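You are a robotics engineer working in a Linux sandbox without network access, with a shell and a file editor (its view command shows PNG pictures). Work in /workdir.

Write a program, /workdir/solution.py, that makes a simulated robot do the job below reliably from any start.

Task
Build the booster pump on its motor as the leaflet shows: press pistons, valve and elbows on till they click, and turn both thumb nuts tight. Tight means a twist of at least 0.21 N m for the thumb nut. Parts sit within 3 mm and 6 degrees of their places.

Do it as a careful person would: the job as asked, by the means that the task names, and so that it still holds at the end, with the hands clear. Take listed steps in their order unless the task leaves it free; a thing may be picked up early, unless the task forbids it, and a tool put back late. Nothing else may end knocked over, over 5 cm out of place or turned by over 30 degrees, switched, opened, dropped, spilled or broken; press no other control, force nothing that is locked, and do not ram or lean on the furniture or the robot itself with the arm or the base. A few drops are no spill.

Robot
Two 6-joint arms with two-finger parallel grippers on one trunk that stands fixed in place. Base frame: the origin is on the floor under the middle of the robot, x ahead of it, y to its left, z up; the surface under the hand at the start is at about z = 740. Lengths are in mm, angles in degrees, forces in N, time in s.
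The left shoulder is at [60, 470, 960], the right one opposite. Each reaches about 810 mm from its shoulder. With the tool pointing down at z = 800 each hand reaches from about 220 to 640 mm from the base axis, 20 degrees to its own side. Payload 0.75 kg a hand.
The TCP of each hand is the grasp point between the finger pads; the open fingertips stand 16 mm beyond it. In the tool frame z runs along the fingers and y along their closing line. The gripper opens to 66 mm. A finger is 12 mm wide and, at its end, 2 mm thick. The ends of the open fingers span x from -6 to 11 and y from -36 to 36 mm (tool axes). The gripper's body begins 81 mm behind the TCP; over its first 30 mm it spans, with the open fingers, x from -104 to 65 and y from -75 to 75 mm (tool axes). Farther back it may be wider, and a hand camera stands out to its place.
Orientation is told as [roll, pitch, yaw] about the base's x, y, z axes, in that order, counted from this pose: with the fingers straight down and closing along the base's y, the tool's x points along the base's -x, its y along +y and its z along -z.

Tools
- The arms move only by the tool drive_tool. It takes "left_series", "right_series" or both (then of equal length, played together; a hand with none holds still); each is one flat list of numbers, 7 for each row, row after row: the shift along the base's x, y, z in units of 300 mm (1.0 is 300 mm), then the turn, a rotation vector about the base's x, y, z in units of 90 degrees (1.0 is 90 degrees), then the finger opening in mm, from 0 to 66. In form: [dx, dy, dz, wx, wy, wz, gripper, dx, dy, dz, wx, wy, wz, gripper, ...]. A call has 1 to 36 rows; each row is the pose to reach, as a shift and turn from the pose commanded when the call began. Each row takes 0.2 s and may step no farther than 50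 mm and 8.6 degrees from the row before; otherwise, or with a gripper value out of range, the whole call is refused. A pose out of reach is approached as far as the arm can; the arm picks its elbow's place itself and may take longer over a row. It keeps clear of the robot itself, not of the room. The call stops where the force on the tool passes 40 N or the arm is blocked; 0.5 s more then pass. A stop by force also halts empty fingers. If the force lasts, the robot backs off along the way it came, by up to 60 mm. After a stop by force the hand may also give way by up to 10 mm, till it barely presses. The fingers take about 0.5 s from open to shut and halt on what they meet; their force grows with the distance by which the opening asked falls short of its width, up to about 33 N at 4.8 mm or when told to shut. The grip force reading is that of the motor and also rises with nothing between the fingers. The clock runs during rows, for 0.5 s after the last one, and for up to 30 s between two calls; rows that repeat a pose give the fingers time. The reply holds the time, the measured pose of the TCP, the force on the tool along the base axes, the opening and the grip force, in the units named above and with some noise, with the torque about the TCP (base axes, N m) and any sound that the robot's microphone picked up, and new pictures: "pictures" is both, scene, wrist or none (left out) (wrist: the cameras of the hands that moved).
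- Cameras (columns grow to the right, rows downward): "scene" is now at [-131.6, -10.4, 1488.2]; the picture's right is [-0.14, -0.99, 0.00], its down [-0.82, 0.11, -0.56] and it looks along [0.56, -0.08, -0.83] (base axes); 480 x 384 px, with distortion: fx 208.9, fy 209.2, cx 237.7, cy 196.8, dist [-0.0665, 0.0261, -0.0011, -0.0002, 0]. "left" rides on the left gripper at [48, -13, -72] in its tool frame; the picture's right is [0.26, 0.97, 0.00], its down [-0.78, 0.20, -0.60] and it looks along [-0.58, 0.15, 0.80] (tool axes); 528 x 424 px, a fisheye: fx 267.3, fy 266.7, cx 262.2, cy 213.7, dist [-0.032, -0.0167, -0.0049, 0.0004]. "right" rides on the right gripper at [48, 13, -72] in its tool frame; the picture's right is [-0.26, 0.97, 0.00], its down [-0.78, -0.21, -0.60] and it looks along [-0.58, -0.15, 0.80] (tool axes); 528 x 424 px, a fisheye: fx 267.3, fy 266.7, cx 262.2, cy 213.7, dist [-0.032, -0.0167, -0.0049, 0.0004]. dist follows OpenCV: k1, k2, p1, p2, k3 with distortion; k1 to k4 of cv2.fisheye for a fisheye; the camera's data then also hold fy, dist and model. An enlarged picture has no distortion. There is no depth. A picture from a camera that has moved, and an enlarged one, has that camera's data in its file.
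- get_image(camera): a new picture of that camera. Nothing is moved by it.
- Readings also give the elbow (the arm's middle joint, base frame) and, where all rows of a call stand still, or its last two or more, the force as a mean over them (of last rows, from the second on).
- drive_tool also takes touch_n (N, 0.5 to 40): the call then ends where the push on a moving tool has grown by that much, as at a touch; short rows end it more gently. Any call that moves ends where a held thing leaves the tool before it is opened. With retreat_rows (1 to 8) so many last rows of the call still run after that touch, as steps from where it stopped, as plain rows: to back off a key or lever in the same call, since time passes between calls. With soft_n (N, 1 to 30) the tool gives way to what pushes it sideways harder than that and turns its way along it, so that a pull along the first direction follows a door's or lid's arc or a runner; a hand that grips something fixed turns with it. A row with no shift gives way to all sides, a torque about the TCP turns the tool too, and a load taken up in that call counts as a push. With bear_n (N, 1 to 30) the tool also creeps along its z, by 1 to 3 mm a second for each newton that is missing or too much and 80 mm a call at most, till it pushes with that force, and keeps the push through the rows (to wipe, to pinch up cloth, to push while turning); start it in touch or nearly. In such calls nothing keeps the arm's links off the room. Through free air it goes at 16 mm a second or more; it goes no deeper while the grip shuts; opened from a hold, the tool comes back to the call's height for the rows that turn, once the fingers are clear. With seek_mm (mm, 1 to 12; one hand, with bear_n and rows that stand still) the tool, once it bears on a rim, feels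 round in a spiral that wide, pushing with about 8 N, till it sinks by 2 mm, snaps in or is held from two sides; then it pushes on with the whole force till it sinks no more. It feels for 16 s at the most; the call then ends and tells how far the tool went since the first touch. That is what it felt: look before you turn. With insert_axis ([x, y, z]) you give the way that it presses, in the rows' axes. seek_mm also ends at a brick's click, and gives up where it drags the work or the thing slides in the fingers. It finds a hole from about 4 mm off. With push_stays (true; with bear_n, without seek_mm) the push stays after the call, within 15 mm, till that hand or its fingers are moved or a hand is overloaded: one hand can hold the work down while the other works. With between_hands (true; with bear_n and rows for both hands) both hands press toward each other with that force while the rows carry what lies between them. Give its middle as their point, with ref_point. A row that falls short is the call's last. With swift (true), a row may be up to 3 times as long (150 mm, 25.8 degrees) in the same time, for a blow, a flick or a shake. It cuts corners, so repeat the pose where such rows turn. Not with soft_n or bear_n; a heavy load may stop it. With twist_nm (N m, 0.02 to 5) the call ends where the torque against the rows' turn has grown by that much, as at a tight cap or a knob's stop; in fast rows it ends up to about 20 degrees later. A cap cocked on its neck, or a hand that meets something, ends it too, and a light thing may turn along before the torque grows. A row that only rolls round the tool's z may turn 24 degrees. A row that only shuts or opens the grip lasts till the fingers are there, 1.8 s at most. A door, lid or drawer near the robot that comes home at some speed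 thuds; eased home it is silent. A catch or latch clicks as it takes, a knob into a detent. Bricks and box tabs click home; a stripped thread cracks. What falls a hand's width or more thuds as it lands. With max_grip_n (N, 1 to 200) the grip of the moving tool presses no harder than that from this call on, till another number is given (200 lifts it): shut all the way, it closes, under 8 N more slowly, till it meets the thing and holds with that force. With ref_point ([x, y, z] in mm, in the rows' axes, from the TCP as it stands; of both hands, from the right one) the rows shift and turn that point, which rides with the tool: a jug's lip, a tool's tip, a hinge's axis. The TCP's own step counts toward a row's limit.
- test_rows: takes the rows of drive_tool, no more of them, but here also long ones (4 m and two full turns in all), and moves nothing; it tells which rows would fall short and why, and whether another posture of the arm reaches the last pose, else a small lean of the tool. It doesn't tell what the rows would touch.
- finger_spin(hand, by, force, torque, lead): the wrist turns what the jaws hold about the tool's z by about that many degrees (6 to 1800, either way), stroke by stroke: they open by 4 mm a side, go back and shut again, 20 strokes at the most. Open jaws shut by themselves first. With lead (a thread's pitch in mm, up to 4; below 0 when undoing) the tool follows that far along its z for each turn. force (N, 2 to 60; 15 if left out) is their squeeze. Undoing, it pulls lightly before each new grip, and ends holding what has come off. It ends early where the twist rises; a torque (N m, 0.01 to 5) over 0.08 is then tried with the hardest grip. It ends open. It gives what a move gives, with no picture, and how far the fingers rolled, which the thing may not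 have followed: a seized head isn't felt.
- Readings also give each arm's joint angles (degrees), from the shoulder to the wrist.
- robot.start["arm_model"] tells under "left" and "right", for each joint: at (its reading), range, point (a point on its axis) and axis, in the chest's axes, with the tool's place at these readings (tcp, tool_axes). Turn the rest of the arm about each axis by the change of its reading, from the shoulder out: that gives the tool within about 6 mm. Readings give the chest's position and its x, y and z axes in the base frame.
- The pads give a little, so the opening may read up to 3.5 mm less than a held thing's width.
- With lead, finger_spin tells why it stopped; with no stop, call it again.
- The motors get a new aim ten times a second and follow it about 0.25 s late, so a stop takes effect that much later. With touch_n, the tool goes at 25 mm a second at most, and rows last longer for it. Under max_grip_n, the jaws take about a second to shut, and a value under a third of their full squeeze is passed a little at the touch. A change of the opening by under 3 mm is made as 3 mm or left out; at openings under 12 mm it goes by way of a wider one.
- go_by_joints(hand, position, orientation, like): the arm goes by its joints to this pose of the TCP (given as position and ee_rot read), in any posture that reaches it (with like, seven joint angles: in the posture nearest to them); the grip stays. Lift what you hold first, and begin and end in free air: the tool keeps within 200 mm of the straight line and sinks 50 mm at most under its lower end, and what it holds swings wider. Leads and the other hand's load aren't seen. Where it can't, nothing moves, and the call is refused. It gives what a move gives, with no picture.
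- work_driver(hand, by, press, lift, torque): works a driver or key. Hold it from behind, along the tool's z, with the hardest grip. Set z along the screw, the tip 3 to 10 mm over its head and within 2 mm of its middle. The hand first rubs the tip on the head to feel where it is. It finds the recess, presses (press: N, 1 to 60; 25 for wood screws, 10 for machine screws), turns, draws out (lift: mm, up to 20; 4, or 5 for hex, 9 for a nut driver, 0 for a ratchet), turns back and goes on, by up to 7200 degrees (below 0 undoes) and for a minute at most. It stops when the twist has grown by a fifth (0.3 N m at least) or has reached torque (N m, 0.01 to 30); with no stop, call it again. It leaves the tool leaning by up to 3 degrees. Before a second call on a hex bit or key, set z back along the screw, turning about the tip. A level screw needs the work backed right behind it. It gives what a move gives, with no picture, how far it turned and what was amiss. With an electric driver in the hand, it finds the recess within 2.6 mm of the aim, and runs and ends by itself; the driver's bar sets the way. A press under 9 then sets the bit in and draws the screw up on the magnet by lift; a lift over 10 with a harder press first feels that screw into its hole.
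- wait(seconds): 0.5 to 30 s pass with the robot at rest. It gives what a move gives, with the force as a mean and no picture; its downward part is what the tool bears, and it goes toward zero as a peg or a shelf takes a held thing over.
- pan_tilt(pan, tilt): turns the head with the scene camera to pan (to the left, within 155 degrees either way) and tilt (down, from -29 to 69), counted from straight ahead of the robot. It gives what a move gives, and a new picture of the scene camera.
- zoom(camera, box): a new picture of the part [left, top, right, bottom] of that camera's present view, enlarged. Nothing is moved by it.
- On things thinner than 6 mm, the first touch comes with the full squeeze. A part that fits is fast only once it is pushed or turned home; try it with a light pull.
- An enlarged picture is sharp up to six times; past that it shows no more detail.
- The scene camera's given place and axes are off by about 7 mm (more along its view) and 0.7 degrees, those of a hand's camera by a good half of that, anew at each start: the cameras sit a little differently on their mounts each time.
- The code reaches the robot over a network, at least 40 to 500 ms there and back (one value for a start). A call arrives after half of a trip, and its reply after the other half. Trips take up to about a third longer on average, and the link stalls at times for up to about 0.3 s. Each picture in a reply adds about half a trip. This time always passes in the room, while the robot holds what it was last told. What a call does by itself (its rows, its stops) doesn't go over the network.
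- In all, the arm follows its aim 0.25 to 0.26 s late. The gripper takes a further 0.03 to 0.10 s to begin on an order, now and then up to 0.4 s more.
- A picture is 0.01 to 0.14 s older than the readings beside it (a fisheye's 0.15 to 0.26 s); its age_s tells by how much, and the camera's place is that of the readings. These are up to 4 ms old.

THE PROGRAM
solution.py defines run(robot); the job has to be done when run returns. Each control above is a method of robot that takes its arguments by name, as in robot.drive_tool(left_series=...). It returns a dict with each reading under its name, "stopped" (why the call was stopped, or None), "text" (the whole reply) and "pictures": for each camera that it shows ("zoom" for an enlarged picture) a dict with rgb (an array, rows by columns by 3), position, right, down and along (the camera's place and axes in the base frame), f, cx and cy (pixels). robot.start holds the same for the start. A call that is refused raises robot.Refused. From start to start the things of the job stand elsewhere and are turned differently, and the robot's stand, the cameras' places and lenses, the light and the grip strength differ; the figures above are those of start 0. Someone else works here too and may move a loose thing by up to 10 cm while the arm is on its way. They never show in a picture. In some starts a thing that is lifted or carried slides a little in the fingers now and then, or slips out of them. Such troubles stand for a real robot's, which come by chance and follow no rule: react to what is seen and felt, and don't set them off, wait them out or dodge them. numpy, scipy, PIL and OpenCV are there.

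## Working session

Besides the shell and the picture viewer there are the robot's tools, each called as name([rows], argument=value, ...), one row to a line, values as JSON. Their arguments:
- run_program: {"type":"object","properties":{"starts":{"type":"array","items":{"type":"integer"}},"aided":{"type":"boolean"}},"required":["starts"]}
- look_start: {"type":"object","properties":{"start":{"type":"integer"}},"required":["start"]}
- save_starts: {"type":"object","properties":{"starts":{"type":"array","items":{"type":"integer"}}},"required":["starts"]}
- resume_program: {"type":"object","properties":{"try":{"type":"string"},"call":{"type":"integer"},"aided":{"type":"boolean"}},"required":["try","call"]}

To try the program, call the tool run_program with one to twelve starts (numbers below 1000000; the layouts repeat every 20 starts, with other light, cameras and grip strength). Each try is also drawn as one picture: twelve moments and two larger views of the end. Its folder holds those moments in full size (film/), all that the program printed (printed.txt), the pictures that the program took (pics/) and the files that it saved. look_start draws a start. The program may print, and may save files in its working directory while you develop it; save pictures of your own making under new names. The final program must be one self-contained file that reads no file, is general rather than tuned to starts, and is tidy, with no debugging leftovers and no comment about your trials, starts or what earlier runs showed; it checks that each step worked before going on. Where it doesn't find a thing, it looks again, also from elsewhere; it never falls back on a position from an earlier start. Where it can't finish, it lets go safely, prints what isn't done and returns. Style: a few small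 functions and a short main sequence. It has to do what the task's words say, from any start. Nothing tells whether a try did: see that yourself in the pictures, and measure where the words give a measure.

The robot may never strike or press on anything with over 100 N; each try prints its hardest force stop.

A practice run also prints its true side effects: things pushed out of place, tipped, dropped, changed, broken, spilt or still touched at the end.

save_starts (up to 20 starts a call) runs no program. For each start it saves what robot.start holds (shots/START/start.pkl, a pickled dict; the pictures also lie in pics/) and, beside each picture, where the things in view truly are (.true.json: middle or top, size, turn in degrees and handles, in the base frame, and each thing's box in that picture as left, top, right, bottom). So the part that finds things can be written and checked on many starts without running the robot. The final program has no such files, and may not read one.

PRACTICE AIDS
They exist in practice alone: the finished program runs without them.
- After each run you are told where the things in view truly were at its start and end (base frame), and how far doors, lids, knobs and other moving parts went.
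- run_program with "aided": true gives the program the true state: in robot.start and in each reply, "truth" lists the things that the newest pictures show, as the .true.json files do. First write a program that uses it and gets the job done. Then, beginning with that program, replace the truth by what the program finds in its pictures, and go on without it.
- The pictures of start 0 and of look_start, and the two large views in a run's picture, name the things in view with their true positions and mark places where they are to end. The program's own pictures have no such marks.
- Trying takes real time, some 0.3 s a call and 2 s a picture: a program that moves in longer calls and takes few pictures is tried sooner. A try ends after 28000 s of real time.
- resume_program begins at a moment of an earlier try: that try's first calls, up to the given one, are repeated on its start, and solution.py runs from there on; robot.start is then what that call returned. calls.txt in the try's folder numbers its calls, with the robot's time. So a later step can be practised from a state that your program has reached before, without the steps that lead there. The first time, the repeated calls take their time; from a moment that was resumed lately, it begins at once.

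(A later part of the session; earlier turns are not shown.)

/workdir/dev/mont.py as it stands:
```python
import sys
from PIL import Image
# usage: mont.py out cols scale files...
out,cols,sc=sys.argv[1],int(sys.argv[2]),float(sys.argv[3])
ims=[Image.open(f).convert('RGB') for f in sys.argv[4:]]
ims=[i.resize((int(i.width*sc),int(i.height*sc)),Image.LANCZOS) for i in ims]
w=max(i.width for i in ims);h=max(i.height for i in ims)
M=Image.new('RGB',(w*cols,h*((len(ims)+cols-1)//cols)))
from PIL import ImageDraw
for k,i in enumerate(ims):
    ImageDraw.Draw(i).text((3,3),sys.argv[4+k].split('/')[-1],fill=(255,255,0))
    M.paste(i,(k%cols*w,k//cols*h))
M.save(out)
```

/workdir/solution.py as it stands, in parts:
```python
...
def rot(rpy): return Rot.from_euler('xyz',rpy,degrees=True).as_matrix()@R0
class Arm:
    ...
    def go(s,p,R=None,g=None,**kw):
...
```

View /tmp/a.png

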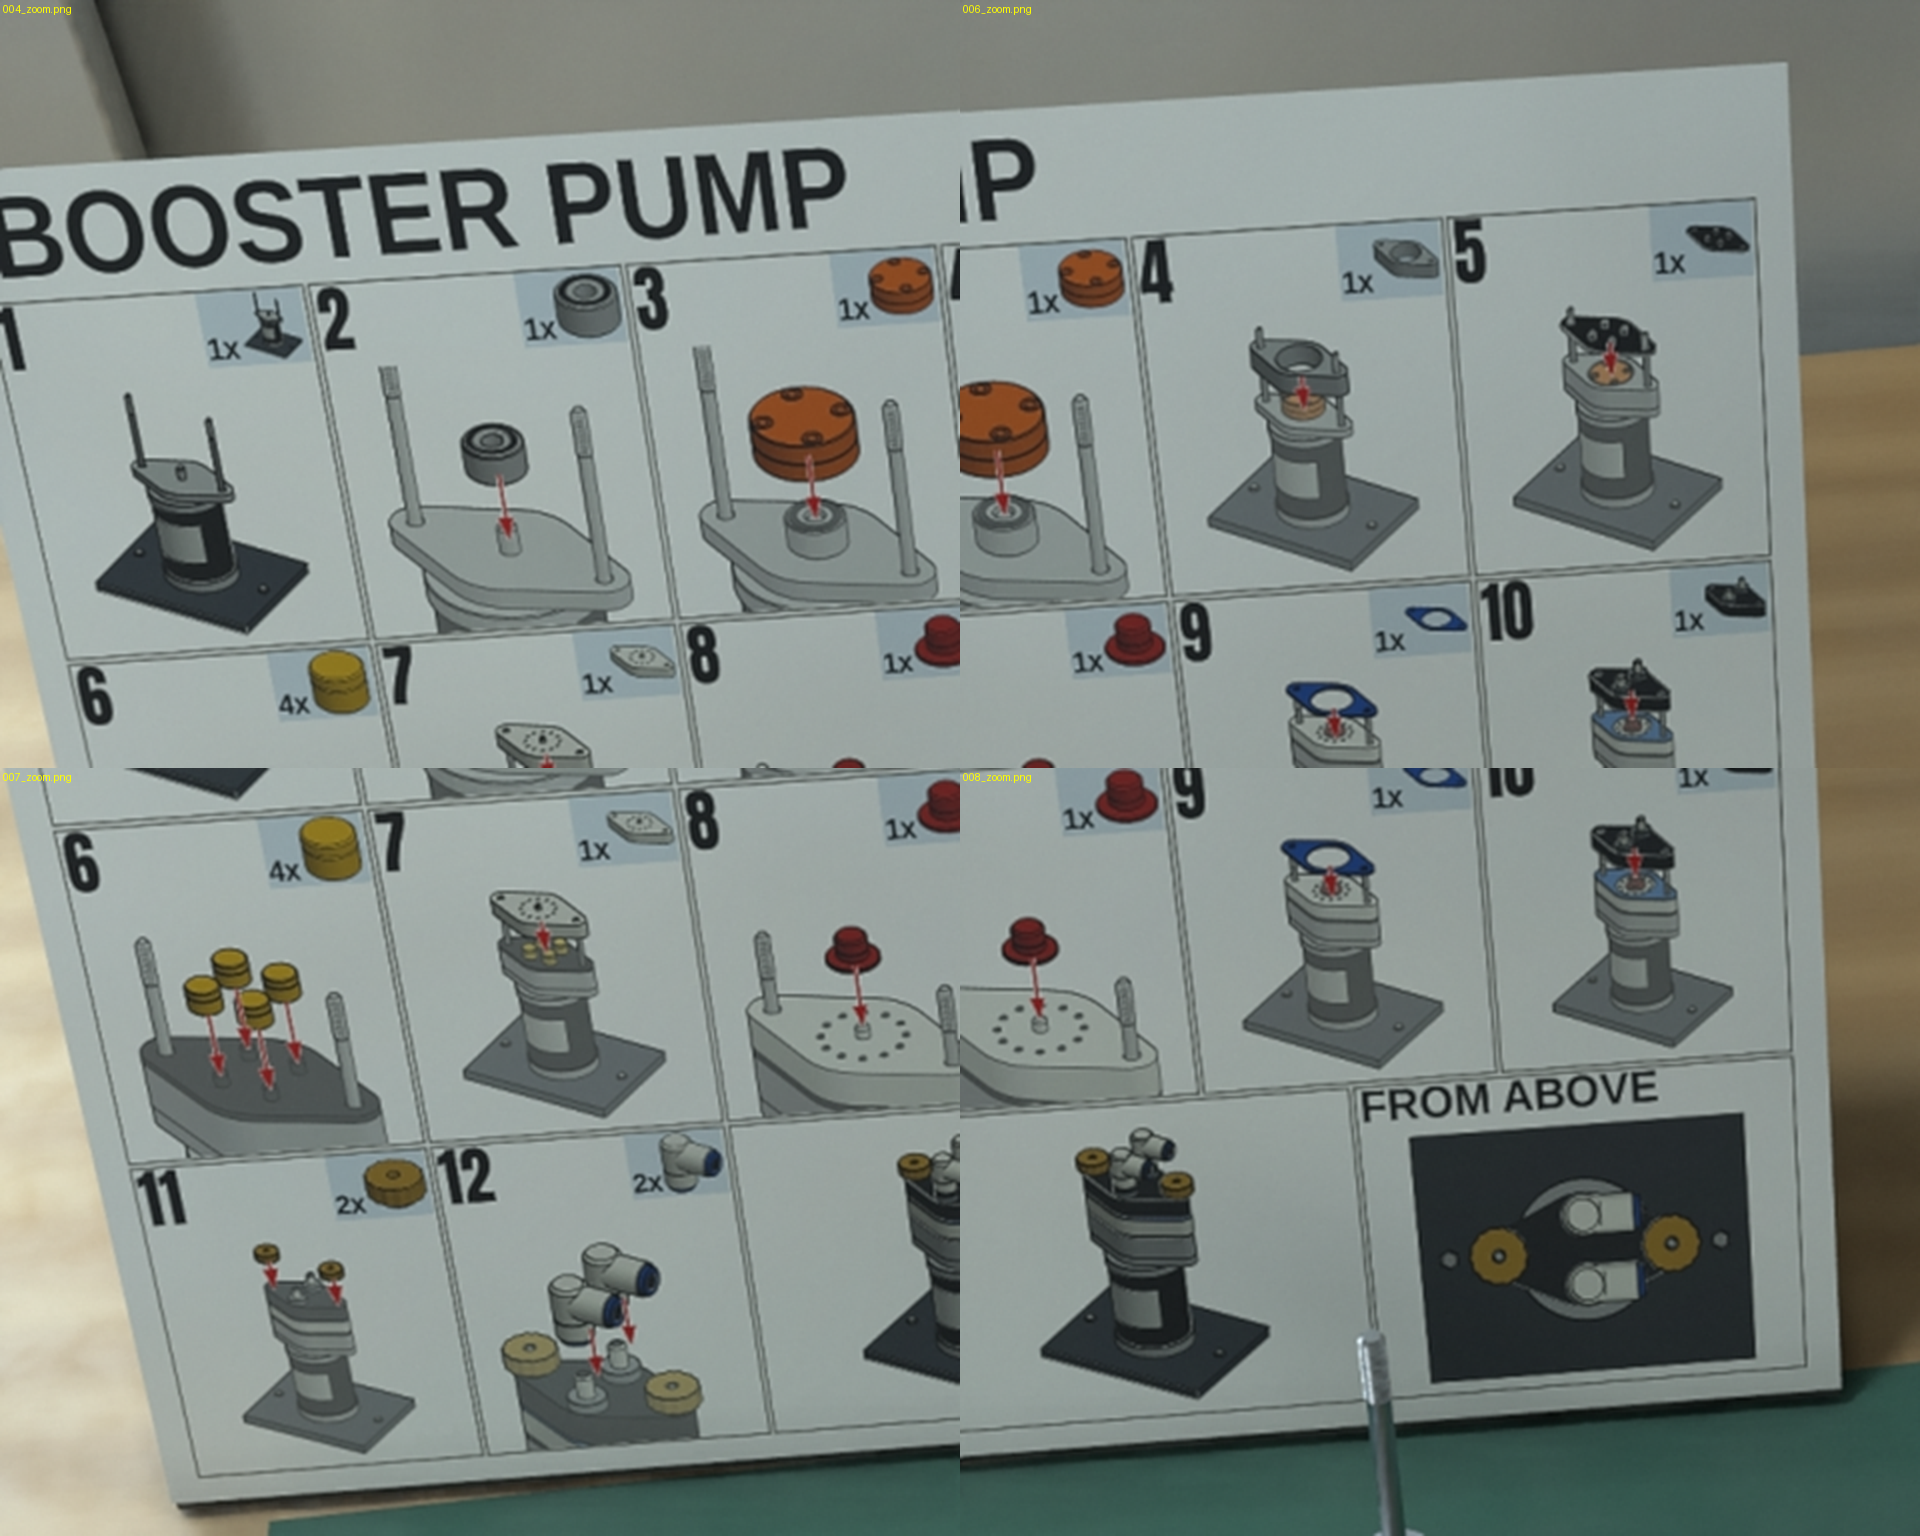

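View /tmp/b.png

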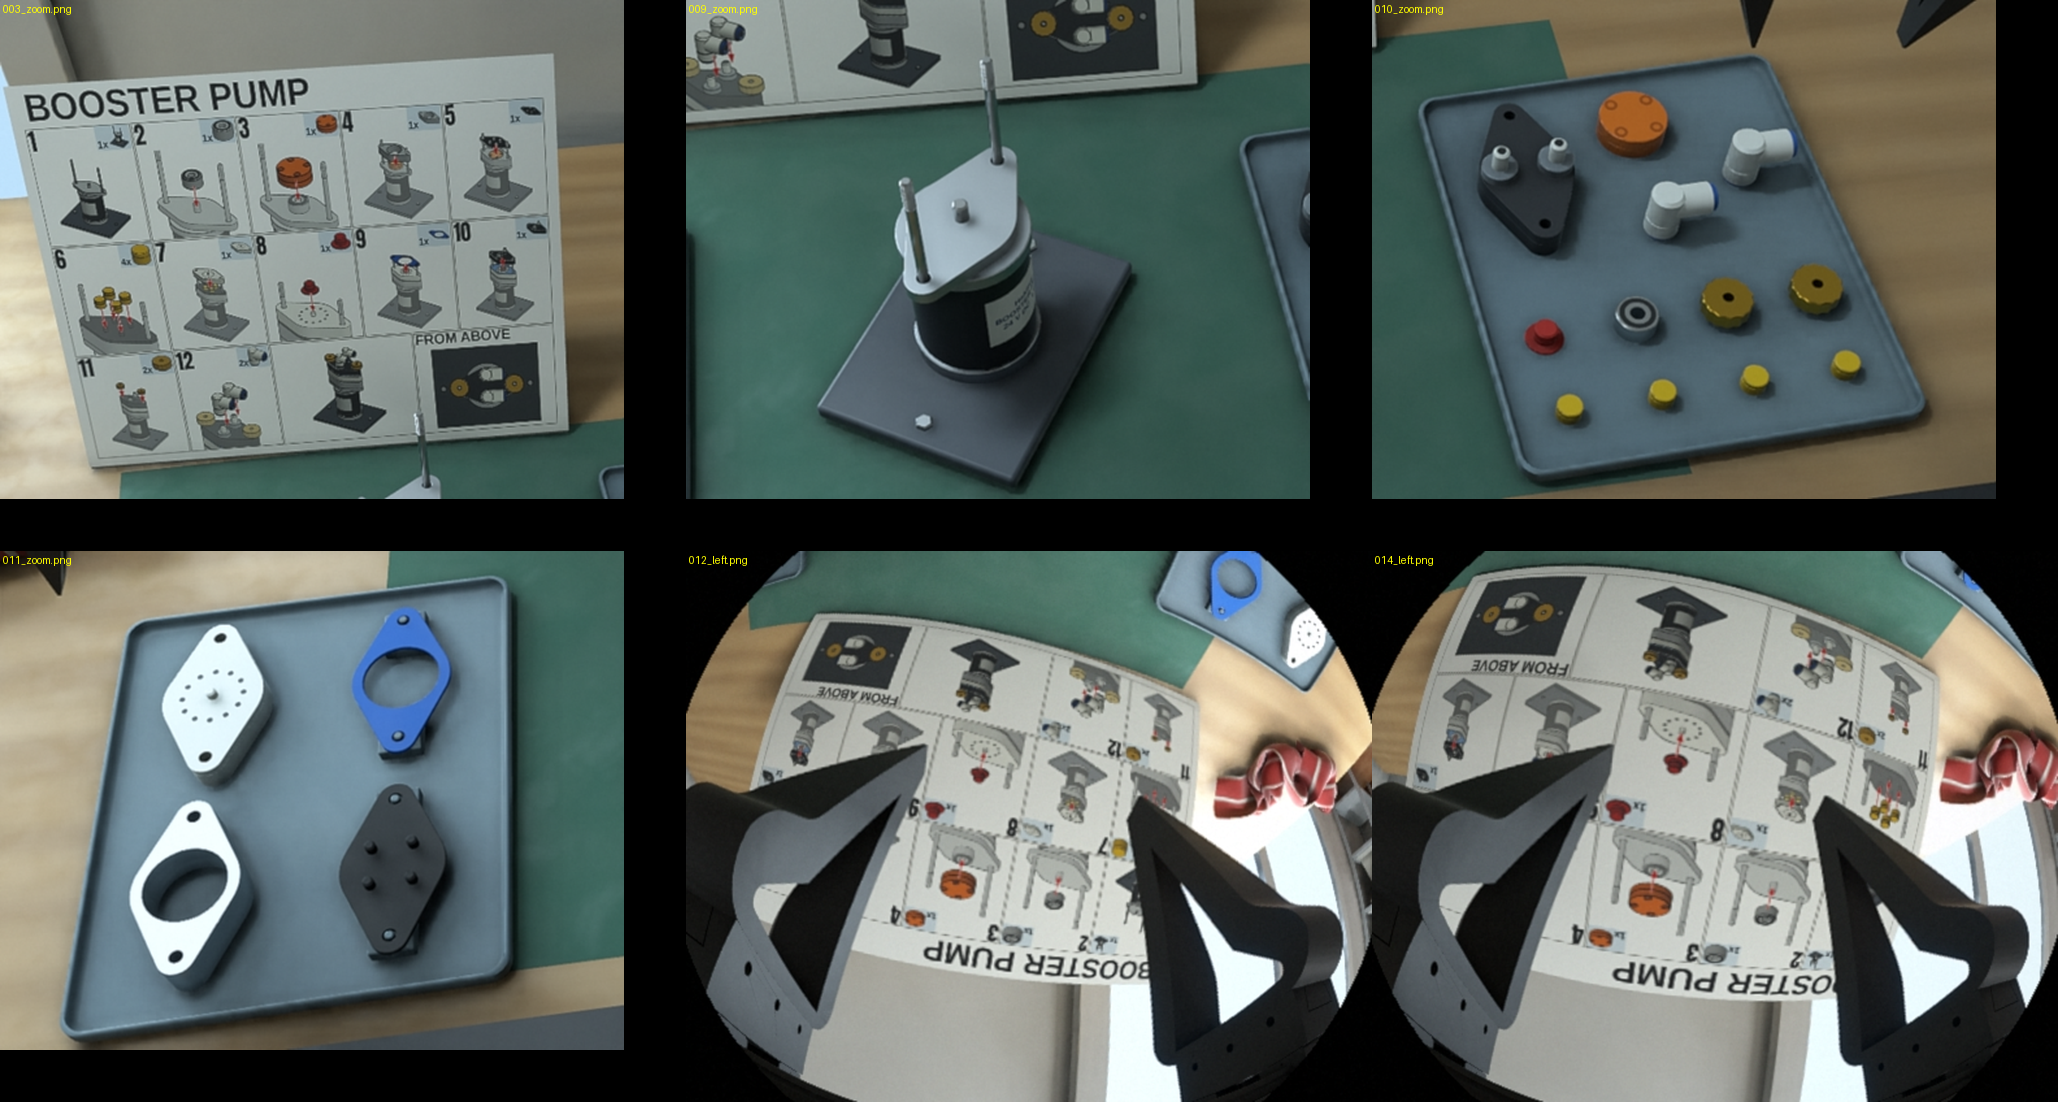

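```bash
cd /workdir
python3 - <<'EOF'
s=open('/workdir/solution.py').read()
s=s[:s.index('def run')]
open('/workdir/dev/base0.py','w').write(s)
s+='''
def proj(c,P):
    v=np.array(P,float)-c['position'];x,y,z=v@c['right'],v@c['down'],v@c['along']
    r=np.hypot(x,y);th=np.arctan2(r,z);k=c['dist'];td=th*(1+k[0]*th**2+k[1]*th**4+k[2]*th**6+k[3]*th**8)
    return c['cx']+c['f']*td*x/r,c['cy']+c['fy']*td*y/r
LOG=[]
def look(robot,A,P,w):
    o=robot.get_image(camera=A.side);c=o['pictures'][A.side];u,v=proj(c,P);LOG.append(o)
    b=[u-w/2,v-w*.4,u+w/2,v+w*.4]
    o=robot.zoom(camera=A.side,box=[float(x) for x in b]);LOG.append(o)
    print(b,o['text'],{k:v for k,v in o['pictures']['zoom'].items() if k!='rgb'})
def run(robot):
    L=Arm(robot,'left');R=Arm(robot,'right')
    print(robot.start['truth'][:2])
    L.go([330,330,1000],rot([0,0,0]))
    o=R.go([400,9,990],rot([0,0,0]))
    print({k:v for k,v in o.items() if k not in('text','pictures')})
    look(robot,R,[400,9,860],200)
    R.go([400,9,950],rot([0,0,60]))
    look(robot,R,[400,9,860],200)
    R.go([400,9,950],rot([0,0,-31]))
    look(robot,R,[400,9,860],200)
    R.go([400,9,1000],rot([0,0,0]))
    R.go([345,-280,900],rot([0,0,0]))
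    R.go([345,-280,800],rot([0,0,0]))
    look(robot,R,[330,-280,750],220)
    R.go([460,-260,820],rot([0,0,0]))
    look(robot,R,[450,-260,750],240)
    L.go([314,231,800],rot([0,0,0]))
    look(robot,L,[314,231,755],240)
    L.go([440,233,800],rot([0,0,0]))
    look(robot,L,[440,233,755],240)
    pickle.dump(LOG,open('log.pkl','wb'))
'''
open('/workdir/solution.py','w').write(s)
EOF
```

```text
(no output)
```

run_program(starts=[0], aided=true)

```text
start 0: the program ran to its end; ended at 32 s after 24 calls; force stops 0; side effects: none; picture: runs/003_start0/film.png
truly, at the start (base frame, mm): pump motor middle [400.0, 9.0, 832.0], turned -31.0 degrees; cam bearing middle [345.0, -252.0, 750.0], turned 2.0 degrees; wobble plate middle [484.0, -285.0, 752.0], turned 2.0 degrees; drive housing middle [312.0, 335.0, 754.0], turned 1.0 degrees; diaphragm middle [314.0, 231.0, 756.0], turned 1.0 degrees; valve plate middle [438.0, 337.0, 754.0], turned 1.0 degrees; head gasket middle [440.0, 233.0, 753.0], turned 1.0 degrees; pump head middle [452.0, -212.0, 762.0], turned 2.0 degrees; piston middle [293.0, -202.0, 749.0], turned -88.0 degrees; piston middle [295.0, -254.0, 749.0], turned -88.0 degrees; piston middle [297.0, -306.0, 749.0], turned -88.0 degrees; piston middle [299.0, -358.0, 749.0], turned -88.0 degrees; outlet valve middle [343.0, -200.0, 750.0], turned -88.0 degrees; thumb nut middle [347.0, -304.0, 751.0], turned 92.0 degrees; pump elbow middle [410.0, -293.0, 761.0], turned -88.0 degrees; thumb nut middle [349.0, -356.0, 751.0], turned 92.0 degrees
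truly, at the end (base frame, mm): pump motor middle [400.0, 9.0, 832.0], turned -31.0 degrees; cam bearing middle [345.0, -252.0, 750.0], turned 2.0 degrees; wobble plate middle [484.0, -285.0, 752.0], turned 2.0 degrees; drive housing middle [312.0, 335.0, 754.0], turned 1.0 degrees; diaphragm middle [314.0, 231.0, 756.0], turned 1.0 degrees; valve plate middle [438.0, 337.0, 754.0], turned 1.0 degrees; head gasket middle [440.0, 233.0, 753.0], turned 1.0 degrees; pump head middle [452.0, -212.0, 762.0], turned 2.0 degrees; piston middle [297.0, -306.0, 749.0], turned -88.0 degrees; piston middle [299.0, -358.0, 749.0], turned -88.0 degrees; outlet valve middle [343.0, -200.0, 750.0], turned -88.0 degrees; thumb nut middle [347.0, -304.0, 751.0], turned 92.0 degrees; pump elbow middle [410.0, -293.0, 761.0], turned -88.0 degrees; thumb nut middle [349.0, -356.0, 751.0], turned 92.0 degrees; pump elbow middle [442.0, -350.0, 761.0], turned -88.0 degrees; pump plate tray middle [376.0, 284.0, 748.0], turned -89.0 degrees
873934099), np.float64(181.8686370610265)] 1.71 times; it has an f, cx and cy of its own {'position': array([ 349.2,   12.3, 1029.4]), 'right': array([ 0.7161,  0.6975, -0.0248]), 'down': array([ 0.566 , -0.5595,  0.6055]), 'along': array([ 0.4085, -0.4477, -0.7955]), 'f': 456.7, 'cx': 87.8, 'cy': 556.2, 'age_s': 0.204}
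right cmd [ 400.    9. 1000.] got [383.7, -23.0, 999.5] [-1.0, 0.3, -3.4] [2.4, 4.3, 1.0] None
right cmd [ 345. -280.  900.] got [325.3, -312.5, 911.8] [0.0, 0.4, -3.2] [3.0, 3.2, -0.2] None
right cmd [ 345. -280.  800.] got [327.6, -312.7, 818.3] [0.6, -0.5, -3.3] [0.0, 0.8, 1.4] None
[np.float64(208.9837018650261), np.float64(33.13807909596906), np.float64(428.9837018650261), np.float64(209.13807909596906)] 1.60 times; it has an f, cx and cy of its own {'position': array([ 279.8, -298.4,  890.5]), 'right': array([0.311 , 0.9503, 0.0128]), 'down': array([ 0.7582, -0.2562,  0.5996]), 'along': array([ 0.573 , -0.1768, -0.8003]), 'f': 428.6, 'cx': 106.3, 'cy': 496.4, 'age_s': 0.224}
right cmd [ 460. -260.  820.] got [438.0, -293.4, 835.0] [0.5, 0.0, -3.3] [-2.4, -1.8, 0.0] None
[np.float64(198.68135692723757), np.float64(32.44146458546311), np.float64(438.6813569272376), np.float64(224.4414645854631)] 1.42 times; it has an f, cx and cy of its own {'position': array([ 390.6, -278.8,  907.6]), 'right': array([0.3115, 0.9502, 0.0087]), 'down': array([ 0.7625, -0.2555,  0.5944]), 'along': array([ 0.5671, -0.1786, -0.8041]), 'f': 380.6, 'cx': 113.8, 'cy': 467.7, 'age_s': 0.218}
left cmd [314. 231. 800.] got [308.5, 234.0, 804.2] [-0.1, 0.1, -0.1] [-1.7, 2.5, 1.4] None
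[np.float64(134.86269844083193), np.float64(58.51599206741747), np.float64(374.86269844083193), np.float64(250.51599206741747)] 1.72 times; it has an f, cx and cy of its own {'position': array([260.9, 220.9, 877.9]), 'right': array([-0.2535,  0.9673, -0.0014]), 'down': array([0.7779, 0.2048, 0.594 ]), 'along': array([ 0.5749,  0.1495, -0.8045]), 'f': 460.0, 'cx': 283.6, 'cy': 402.1, 'age_s': 0.183}
left cmd [440. 233. 800.] got [434.3, 237.0, 802.2] [-0.3, 0.0, -0.1] [-2.9, 2.9, 1.0] None
[np.float64(133.03551438329717), np.float64(59.87770036974672), np.float64(373.03551438329714), np.float64(251.87770036974672)] 1.73 times; it has an f, cx and cy of its own {'position': array([386.7, 224. , 875.9]), 'right': array([-0.253 ,  0.9675, -0.0033]), 'down': array([0.7774, 0.2053, 0.5945]), 'along': array([ 0.576 ,  0.1478, -0.804 ]), 'f': 461.3, 'cx': 288.7, 'cy': 399.5, 'age_s': 0.189}
```

```bash
cd /workdir; P=runs/003_start0; head -c 5000 $P/printed.txt; ls $P/pics | grep png | tr '\n' ' '; python3 dev/mont.py /tmp/a.png 4 1 $(ls $P/pics/*.png | grep -v 000_)
```

```text
[{'name': 'pump motor', 'centre': [400.0, 9.0, 832.0], 'size': [160.0, 120.0, 185.0], 'yaw': -31.0, 'tilt': 0, 'foot_top_z': [740.0, 925.0]}, {'name': 'cam bearing', 'centre': [345.0, -252.0, 750.0], 'size': [24.0, 24.0, 12.0], 'yaw': 2.0, 'tilt': 0, 'foot_top_z': [744.0, 756.0]}]
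left cmd [ 330.  330. 1000.] got [330.7, 330.1, 1002.7] [0.0, 0.5, -0.2] [3.2, -1.5, 0.6] None
right cmd [400.   9. 990.] got [384.9, -24.6, 1001.2] [-1.1, 0.6, 0.1] [0.3, 1.1, 0.0] None
{'stopped': None, 'clock': 4.7, 'left_position': [330.4, 330.2, 1002.5], 'left_ee_rot': [0.0, 0.5, -0.2], 'left_ft_force': [2.5, -2.3, 0.7], 'left_torque': [0.1, 0.09, -0.01], 'left_opening': 66.1, 'left_grasp_force': 0.1, 'left_joint angles': [27.2, -8.8, 0.0, 111.0, 0.3, 78.3, 26.9], 'left_elbow': [71.0, 464.1, 1266.1], 'right_position': [384.9, -24.6, 1001.2], 'right_ee_rot': [-1.1, 0.6, 0.1], 'right_ft_force': [0.3, 1.1, 0.0], 'right_torque': [-0.07, 0.09, 0.0], 'right_opening': 66.1, 'right_grasp_force': 0.1, 'right_joint angles': [53.9, 53.5, 0.0, 15.0, -0.1, 112.8, 53.7], 'right_elbow': [223.0, -246.2, 1090.9], 'right hand out of reach, approached as far as the arm can': 'row 7 (row 7: the arm is stretched; short by 11.0 mm and 0.0 degrees)', "right joints allow a turn about the tool's z of": [120.0, -220.0], 'chest position': [-0.0, 0.1, 959.9], 'chest axes': [[1.0, 0.0, 0.0], [0.0, 1.0, 0.0], [0.0, 0.0, 1.0]], 'head pan, tilt': [-7.9, 55.6], 'truth': [{'name': 'pump motor', 'centre': [400.0, 9.0, 832.0], 'size': [160.0, 120.0, 185.0], 'yaw': -31.0, 'tilt': 0, 'foot_top_z': [740.0, 925.0]}, {'name': 'cam bearing', 'centre': [345.0, -252.0, 750.0], 'size': [24.0, 24.0, 12.0], 'yaw': 2.0, 'tilt': 0, 'foot_top_z': [744.0, 756.0]}, {'name': 'wobble plate', 'centre': [484.0, -285.0, 752.0], 'size': [41.0, 41.0, 16.0], 'yaw': 2.0, 'tilt': 0, 'foot_top_z': [744.0, 760.0]}, {'name': 'drive housing', 'centre': [312.0, 335.0, 754.0], 'size': [104.0, 56.0, 20.0], 'yaw': 1.0, 'tilt': 0, 'foot_top_z': [744.0, 764.0]}, {'name': 'diaphragm', 'centre': [314.0, 231.0, 756.0], 'size': [104.0, 56.0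, 9.0], 'yaw': 1.0, 'tilt': 0, 'foot_top_z': [752.0, 761.0]}, {'name': 'valve plate', 'centre': [438.0, 337.0, 754.0], 'size': [104.0, 56.0, 20.0], 'yaw': 1.0, 'tilt': 0, 'foot_top_z': [744.0, 764.0]}, {'name': 'head gasket', 'centre': [440.0, 233.0, 753.0], 'size': [104.0, 56.0, 2.0], 'yaw': 1.0, 'tilt': 0, 'foot_top_z': [752.0, 754.0]}, {'name': 'pump head', 'centre': [452.0, -212.0, 762.0], 'size': [104.0, 56.0, 37.0], 'yaw': 2.0, 'tilt': 0, 'foot_top_z': [744.0, 781.0]}, {'name': 'piston', 'centre': [293.0, -202.0, 749.0], 'size': [14.0, 14.0, 10.0], 'yaw': -88.0, 'tilt': 0, 'foot_top_z': [744.0, 754.0]}, {'name': 'piston', 'centre': [295.0, -254.0, 749.0], 'size': [14.0, 14.0, 10.0], 'yaw': -88.0, 'tilt': 0, 'foot_top_z': [744.0, 754.0]}, {'name': 'piston', 'centre': [297.0, -306.0, 749.0], 'size': [14.0, 14.0, 10.0], 'yaw': -88.0, 'tilt': 0, 'foot_top_z': [744.0, 754.0]}, {'name': 'piston', 'centre': [299.0, -358.0, 749.0], 'size': [14.0, 14.0, 10.0], 'yaw': -88.0, 'tilt': 0, 'foot_top_z': [744.0, 754.0]}, {'name': 'outlet valve', 'centre': [343.0, -200.0, 750.0], 'size': [22.0, 22.0, 12.0], 'yaw': -88.0, 'tilt': 0, 'foot_top_z': [744.0, 755.0]}, {'name': 'thumb nut', 'centre': [347.0, -304.0, 751.0], 'size': [29.0, 29.0, 14.0], 'yaw': 92.0, 'tilt': 0, 'foot_top_z': [744.0, 758.0]}, {'name': 'pump elbow', 'centre': [410.0, -293.0, 761.0], 'size': [38.0, 20.0, 34.0], 'yaw': -88.0, 'tilt': 0, 'foot_top_z': [744.0, 778.0]}, {'name': 'thumb nut', 'centre': [349.0, -356.0, 751.0], 'size': [29.0, 29.0, 14.0], 'yaw': 92.0, 'tilt': 0, 'foot_top_z': [744.0, 758.0]}]}
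[np.float64(207.77055957562777), np.float64(33.72929524299309), np.float64(407.7705595756278), np.float64(193.7292952429931)] 1.88 times; it has an f, cx and cy of its own {'position': array([ 338.5,   -9.7, 1070.2]), 'right': array([ 0.2538,  0.967 , -0.0194]), 'down': array([ 0.7826, -0.1935,  0.5916]), 'along': array([ 0.5684, -0.1654, -0.806 ]), 'f': 502.9, 'cx': 127.3, 'cy': 531.1, 'age_s': 0.194}
right cmd [400.   9. 950.] got [382.1, -23.3, 953.8] [1.0, 1.8, 59.9] [1.0, 2.0, -0.7] None
[np.float64(176.04432164222214), np.float64(94.87817703143901), np.float64(376.04432164222214), np.float64(254.878177031439)] 2.29 times; it has an f, cx and cy of its own {'position': array([ 349.2,  -57.8, 1028.2]), 'right': array([-0.707 ,  0.7072,  0.0098]), 'down': array([0.5855, 0.5774, 0.569 ]), 'along': array([ 0.3968,  0.4081, -0.8223]), 'f': 611.0, 'cx': 222.8, 'cy': 372.3, 'age_s': 0.196}
right cmd [400.   9. 950.] got [383.0, -24.9, 956.6] [-1.6, -0.3, -30.9] [-1.4, -1.8, -1.9] None
[np.float64(221.89398739340987), np.float64(21.86863706102652), np.float64(421.8939873934099), np.float64(181.8686370610265)] 1.71 times; it has an f, cx and cy of its own {'position': array([ 349.2,   12.3, 1029.4]), 'right': array([ 0.7161,  0.6975, -0.0248]), 'down': array([ 0.566 , -0.5595,  0.6055]), 'along': array([ 0.40000_left.png 000_right.png 000_scene.png 003_right.png 005_zoom.png 007_right.png 008_zoom.png 011_right.png 012_zoom.png 017_right.png 018_zoom.png 020_right.png 022_zoom.png 024_left.png 025_zoom.png 028_left.png 029_zoom.png 
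```

View /tmp/a.png

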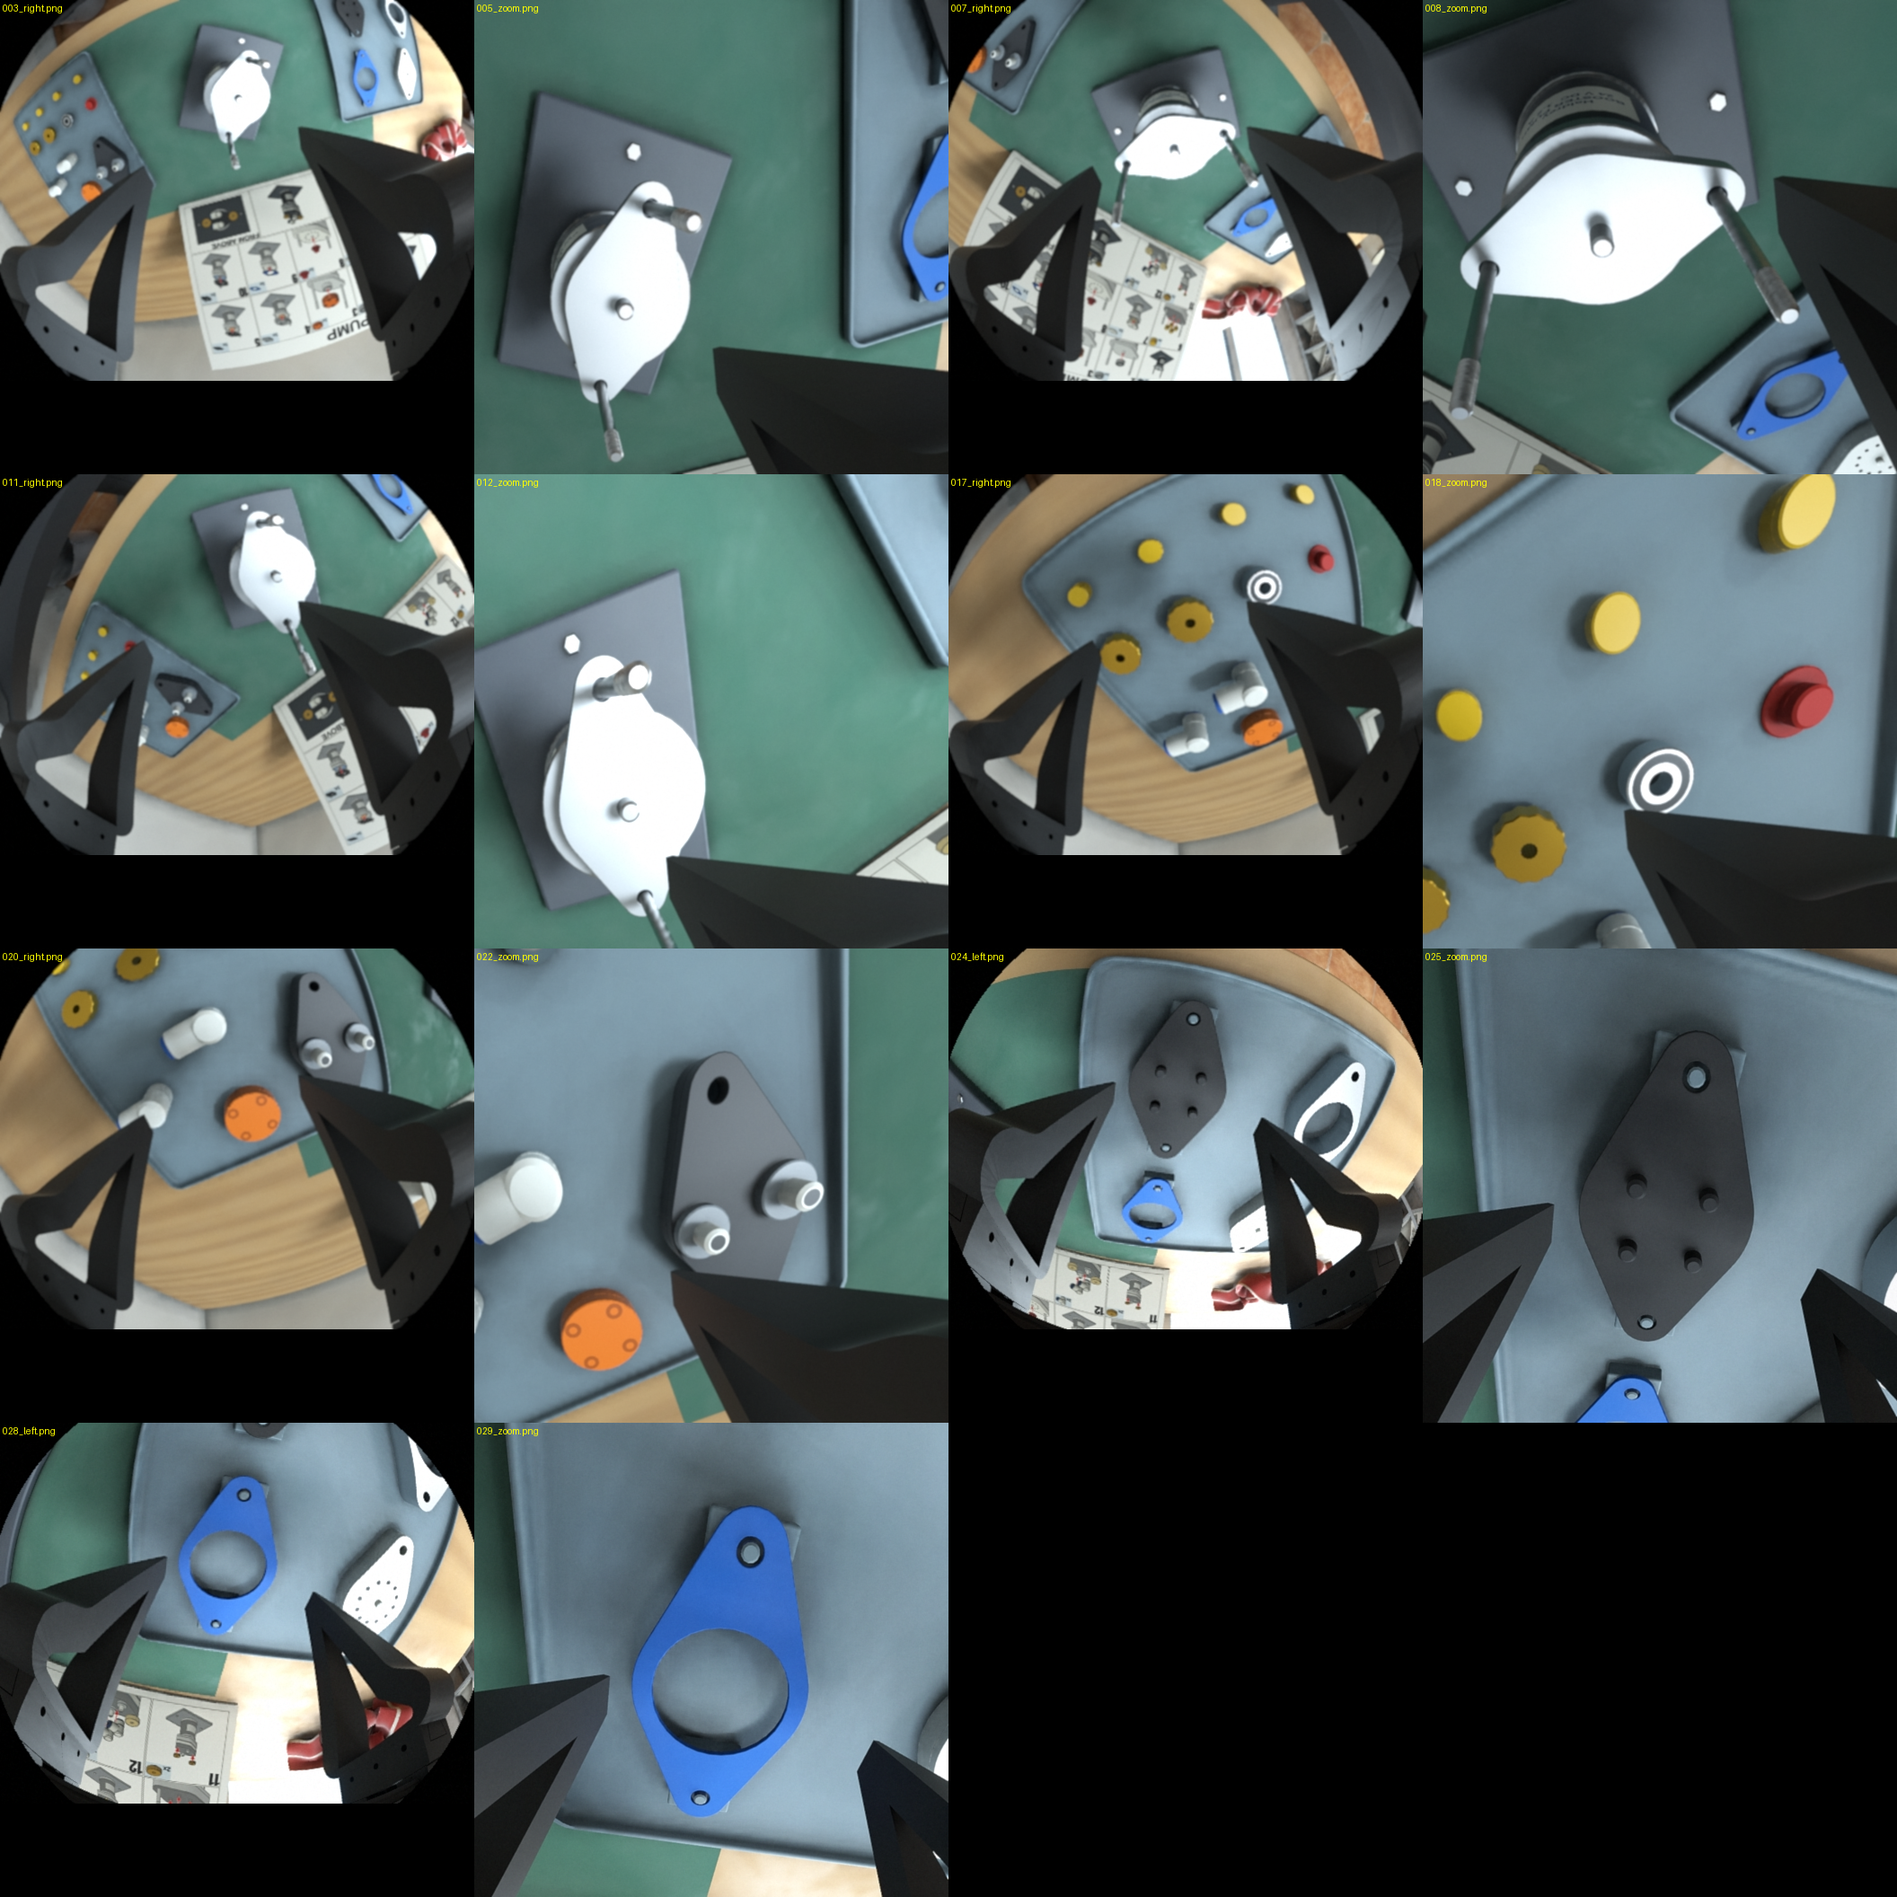

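```bash
cd /workdir
cat > dev/base1.py <<'EOF'
import numpy as np, cv2, pickle, time
from scipy.spatial.transform import Rotation as Rot
R0=np.diag([-1.,1,-1])
def rot(rpy): return Rot.from_euler('xyz',rpy,degrees=True).as_matrix()@R0
def lean(az,a): return rot([0,-a,az])
def pose(R,p):
    T=np.eye(4);T[:3,:3]=R;T[:3,3]=p;return T
def camT(c): return pose(np.array([c['right'],c['down'],c['along']]).T,c['position'])
LOG=[]
def proj(c,T,P):
    x,y,z=(np.linalg.inv(T)@np.r_[P,1])[:3]
    r=np.hypot(x,y);th=np.arctan2(r,z);k=c['dist'];td=th*(1+k[0]*th**2+k[1]*th**4+k[2]*th**6+k[3]*th**8)
    return c['cx']+c['f']*td*x/r,c['cy']+c['fy']*td*y/r
class Arm:
    def __init__(s,robot,side):
        s.r=robot;s.side=side;s.last=robot.start
        s.p=np.array(robot.start[side+'_position']);s.R=rot(robot.start[side+'_ee_rot']);s.g=66
        s.lens=robot.start['pictures'][side];s.mount=np.linalg.inv(s.T())@camT(s.lens)
        s.sh=np.array([60,470 if side=='left' else -470])
    def T(s): return pose(rot(s.last[s.side+'_ee_rot']),s.last[s.side+'_position'])
    def az(s,p): return np.degrees(np.arctan2(p[1]-s.sh[1],p[0]-s.sh[0]))
    def go(s,p,R=None,g=None,hold=1,step=30,quiet=False,**kw):
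        p=np.array(p,float);R=s.R if R is None else R;g=s.g if g is None else g
        d=p-s.p;w=Rot.from_matrix(R@s.R.T).as_rotvec(degrees=True)
        n=int(max(1,np.ceil(np.linalg.norm(d)/step),np.ceil(np.linalg.norm(w)/8)))
        rows=[]
        for i in range(1,n+1): rows+=list(d*i/n/300)+list(w*i/n/90)+[g]
        rows+=rows[-7:]*hold
        o=s.r.drive_tool(**{s.side+'_series':[float(x) for x in rows]},**kw)
        s.p=p;s.R=R;s.g=g;s.last=o
        LOG.append(dict(kind='move',side=s.side,cmd=pose(R,p),o={k:v for k,v in o.items() if k!='pictures'}))
        if not quiet: print(s.side,'cmd',p.round(1),'err',(np.array(o[s.side+'_position'])-p).round(1),Rot.from_matrix(s.T()[:3,:3]@R.T).as_rotvec(degrees=True).round(1),'F',o[s.side+'_ft_force'],o[s.side+'_joint angles'],o['stopped'],[k+str(v) for k,v in o.items() if 'reach' in k or 'sound' in k])
        return o
    def look(s,P,r):
        T=s.T()@s.mount
        pts=np.array([proj(s.lens,T,np.array(P)+r*d) for d in (T[:3,0],-T[:3,0],T[:3,1],-T[:3,1])])
        b=np.clip(np.r_[pts.min(0),pts.max(0)],0,[528,424,528,424])
        o=s.r.zoom(camera=s.side,box=[float(x) for x in b])
        LOG.append(dict(kind='pic',side=s.side,pic=o['pictures']['zoom'],T=s.T(),q=s.last[s.side+'_joint angles'],box=b,g=s.last[s.side+'_opening']))
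        return o
EOF
cat dev/base1.py > solution.py; cat >> solution.py <<'EOF'
def run(robot):
    L=Arm(robot,'left');R=Arm(robot,'right')
    M=np.array([400,9,860.])
    L.go([330,330,1000],rot([0,0,0]))
    for A in (R,L):
        az=A.az(M);u=np.array([np.cos(np.radians(az)),np.sin(np.radians(az)),0])
        A.go(M-60*u+[0,0,140],lean(az,10))
        for back,z,daz,a in [(20,100,0,10),(0,100,0,20),(0,100,0,30),(60,60,0,30),(90,20,0,45),(30,100,40,20),(30,100,-40,20),(50,110,80,0),(50,110,-80,0),(100,140,0,0),(40,120,0,0)]:
            A.go(M-back*u+[0,0,z],lean(az+daz,a))
            A.look(M-[0,0,10],95)
        p=M-20*u+[0,0,100]
        A.go(p,lean(az,25))
        print('steps')
        for d in ([0,0,-1.5],u*1.5,np.cross([0,0,1],u)*1.5):
            for sg,n in ((1,6),(-1,10),(1,4)):
                for i in range(n): A.go(A.p+sg*np.array(d),hold=0,quiet=A is L)
                A.look(M-[0,0,10],95)
        A.go(M-200*u+[0,0,140],lean(az,0))
    pickle.dump(LOG,open('log.pkl','wb'))
EOF
```

```text
(no output)
```

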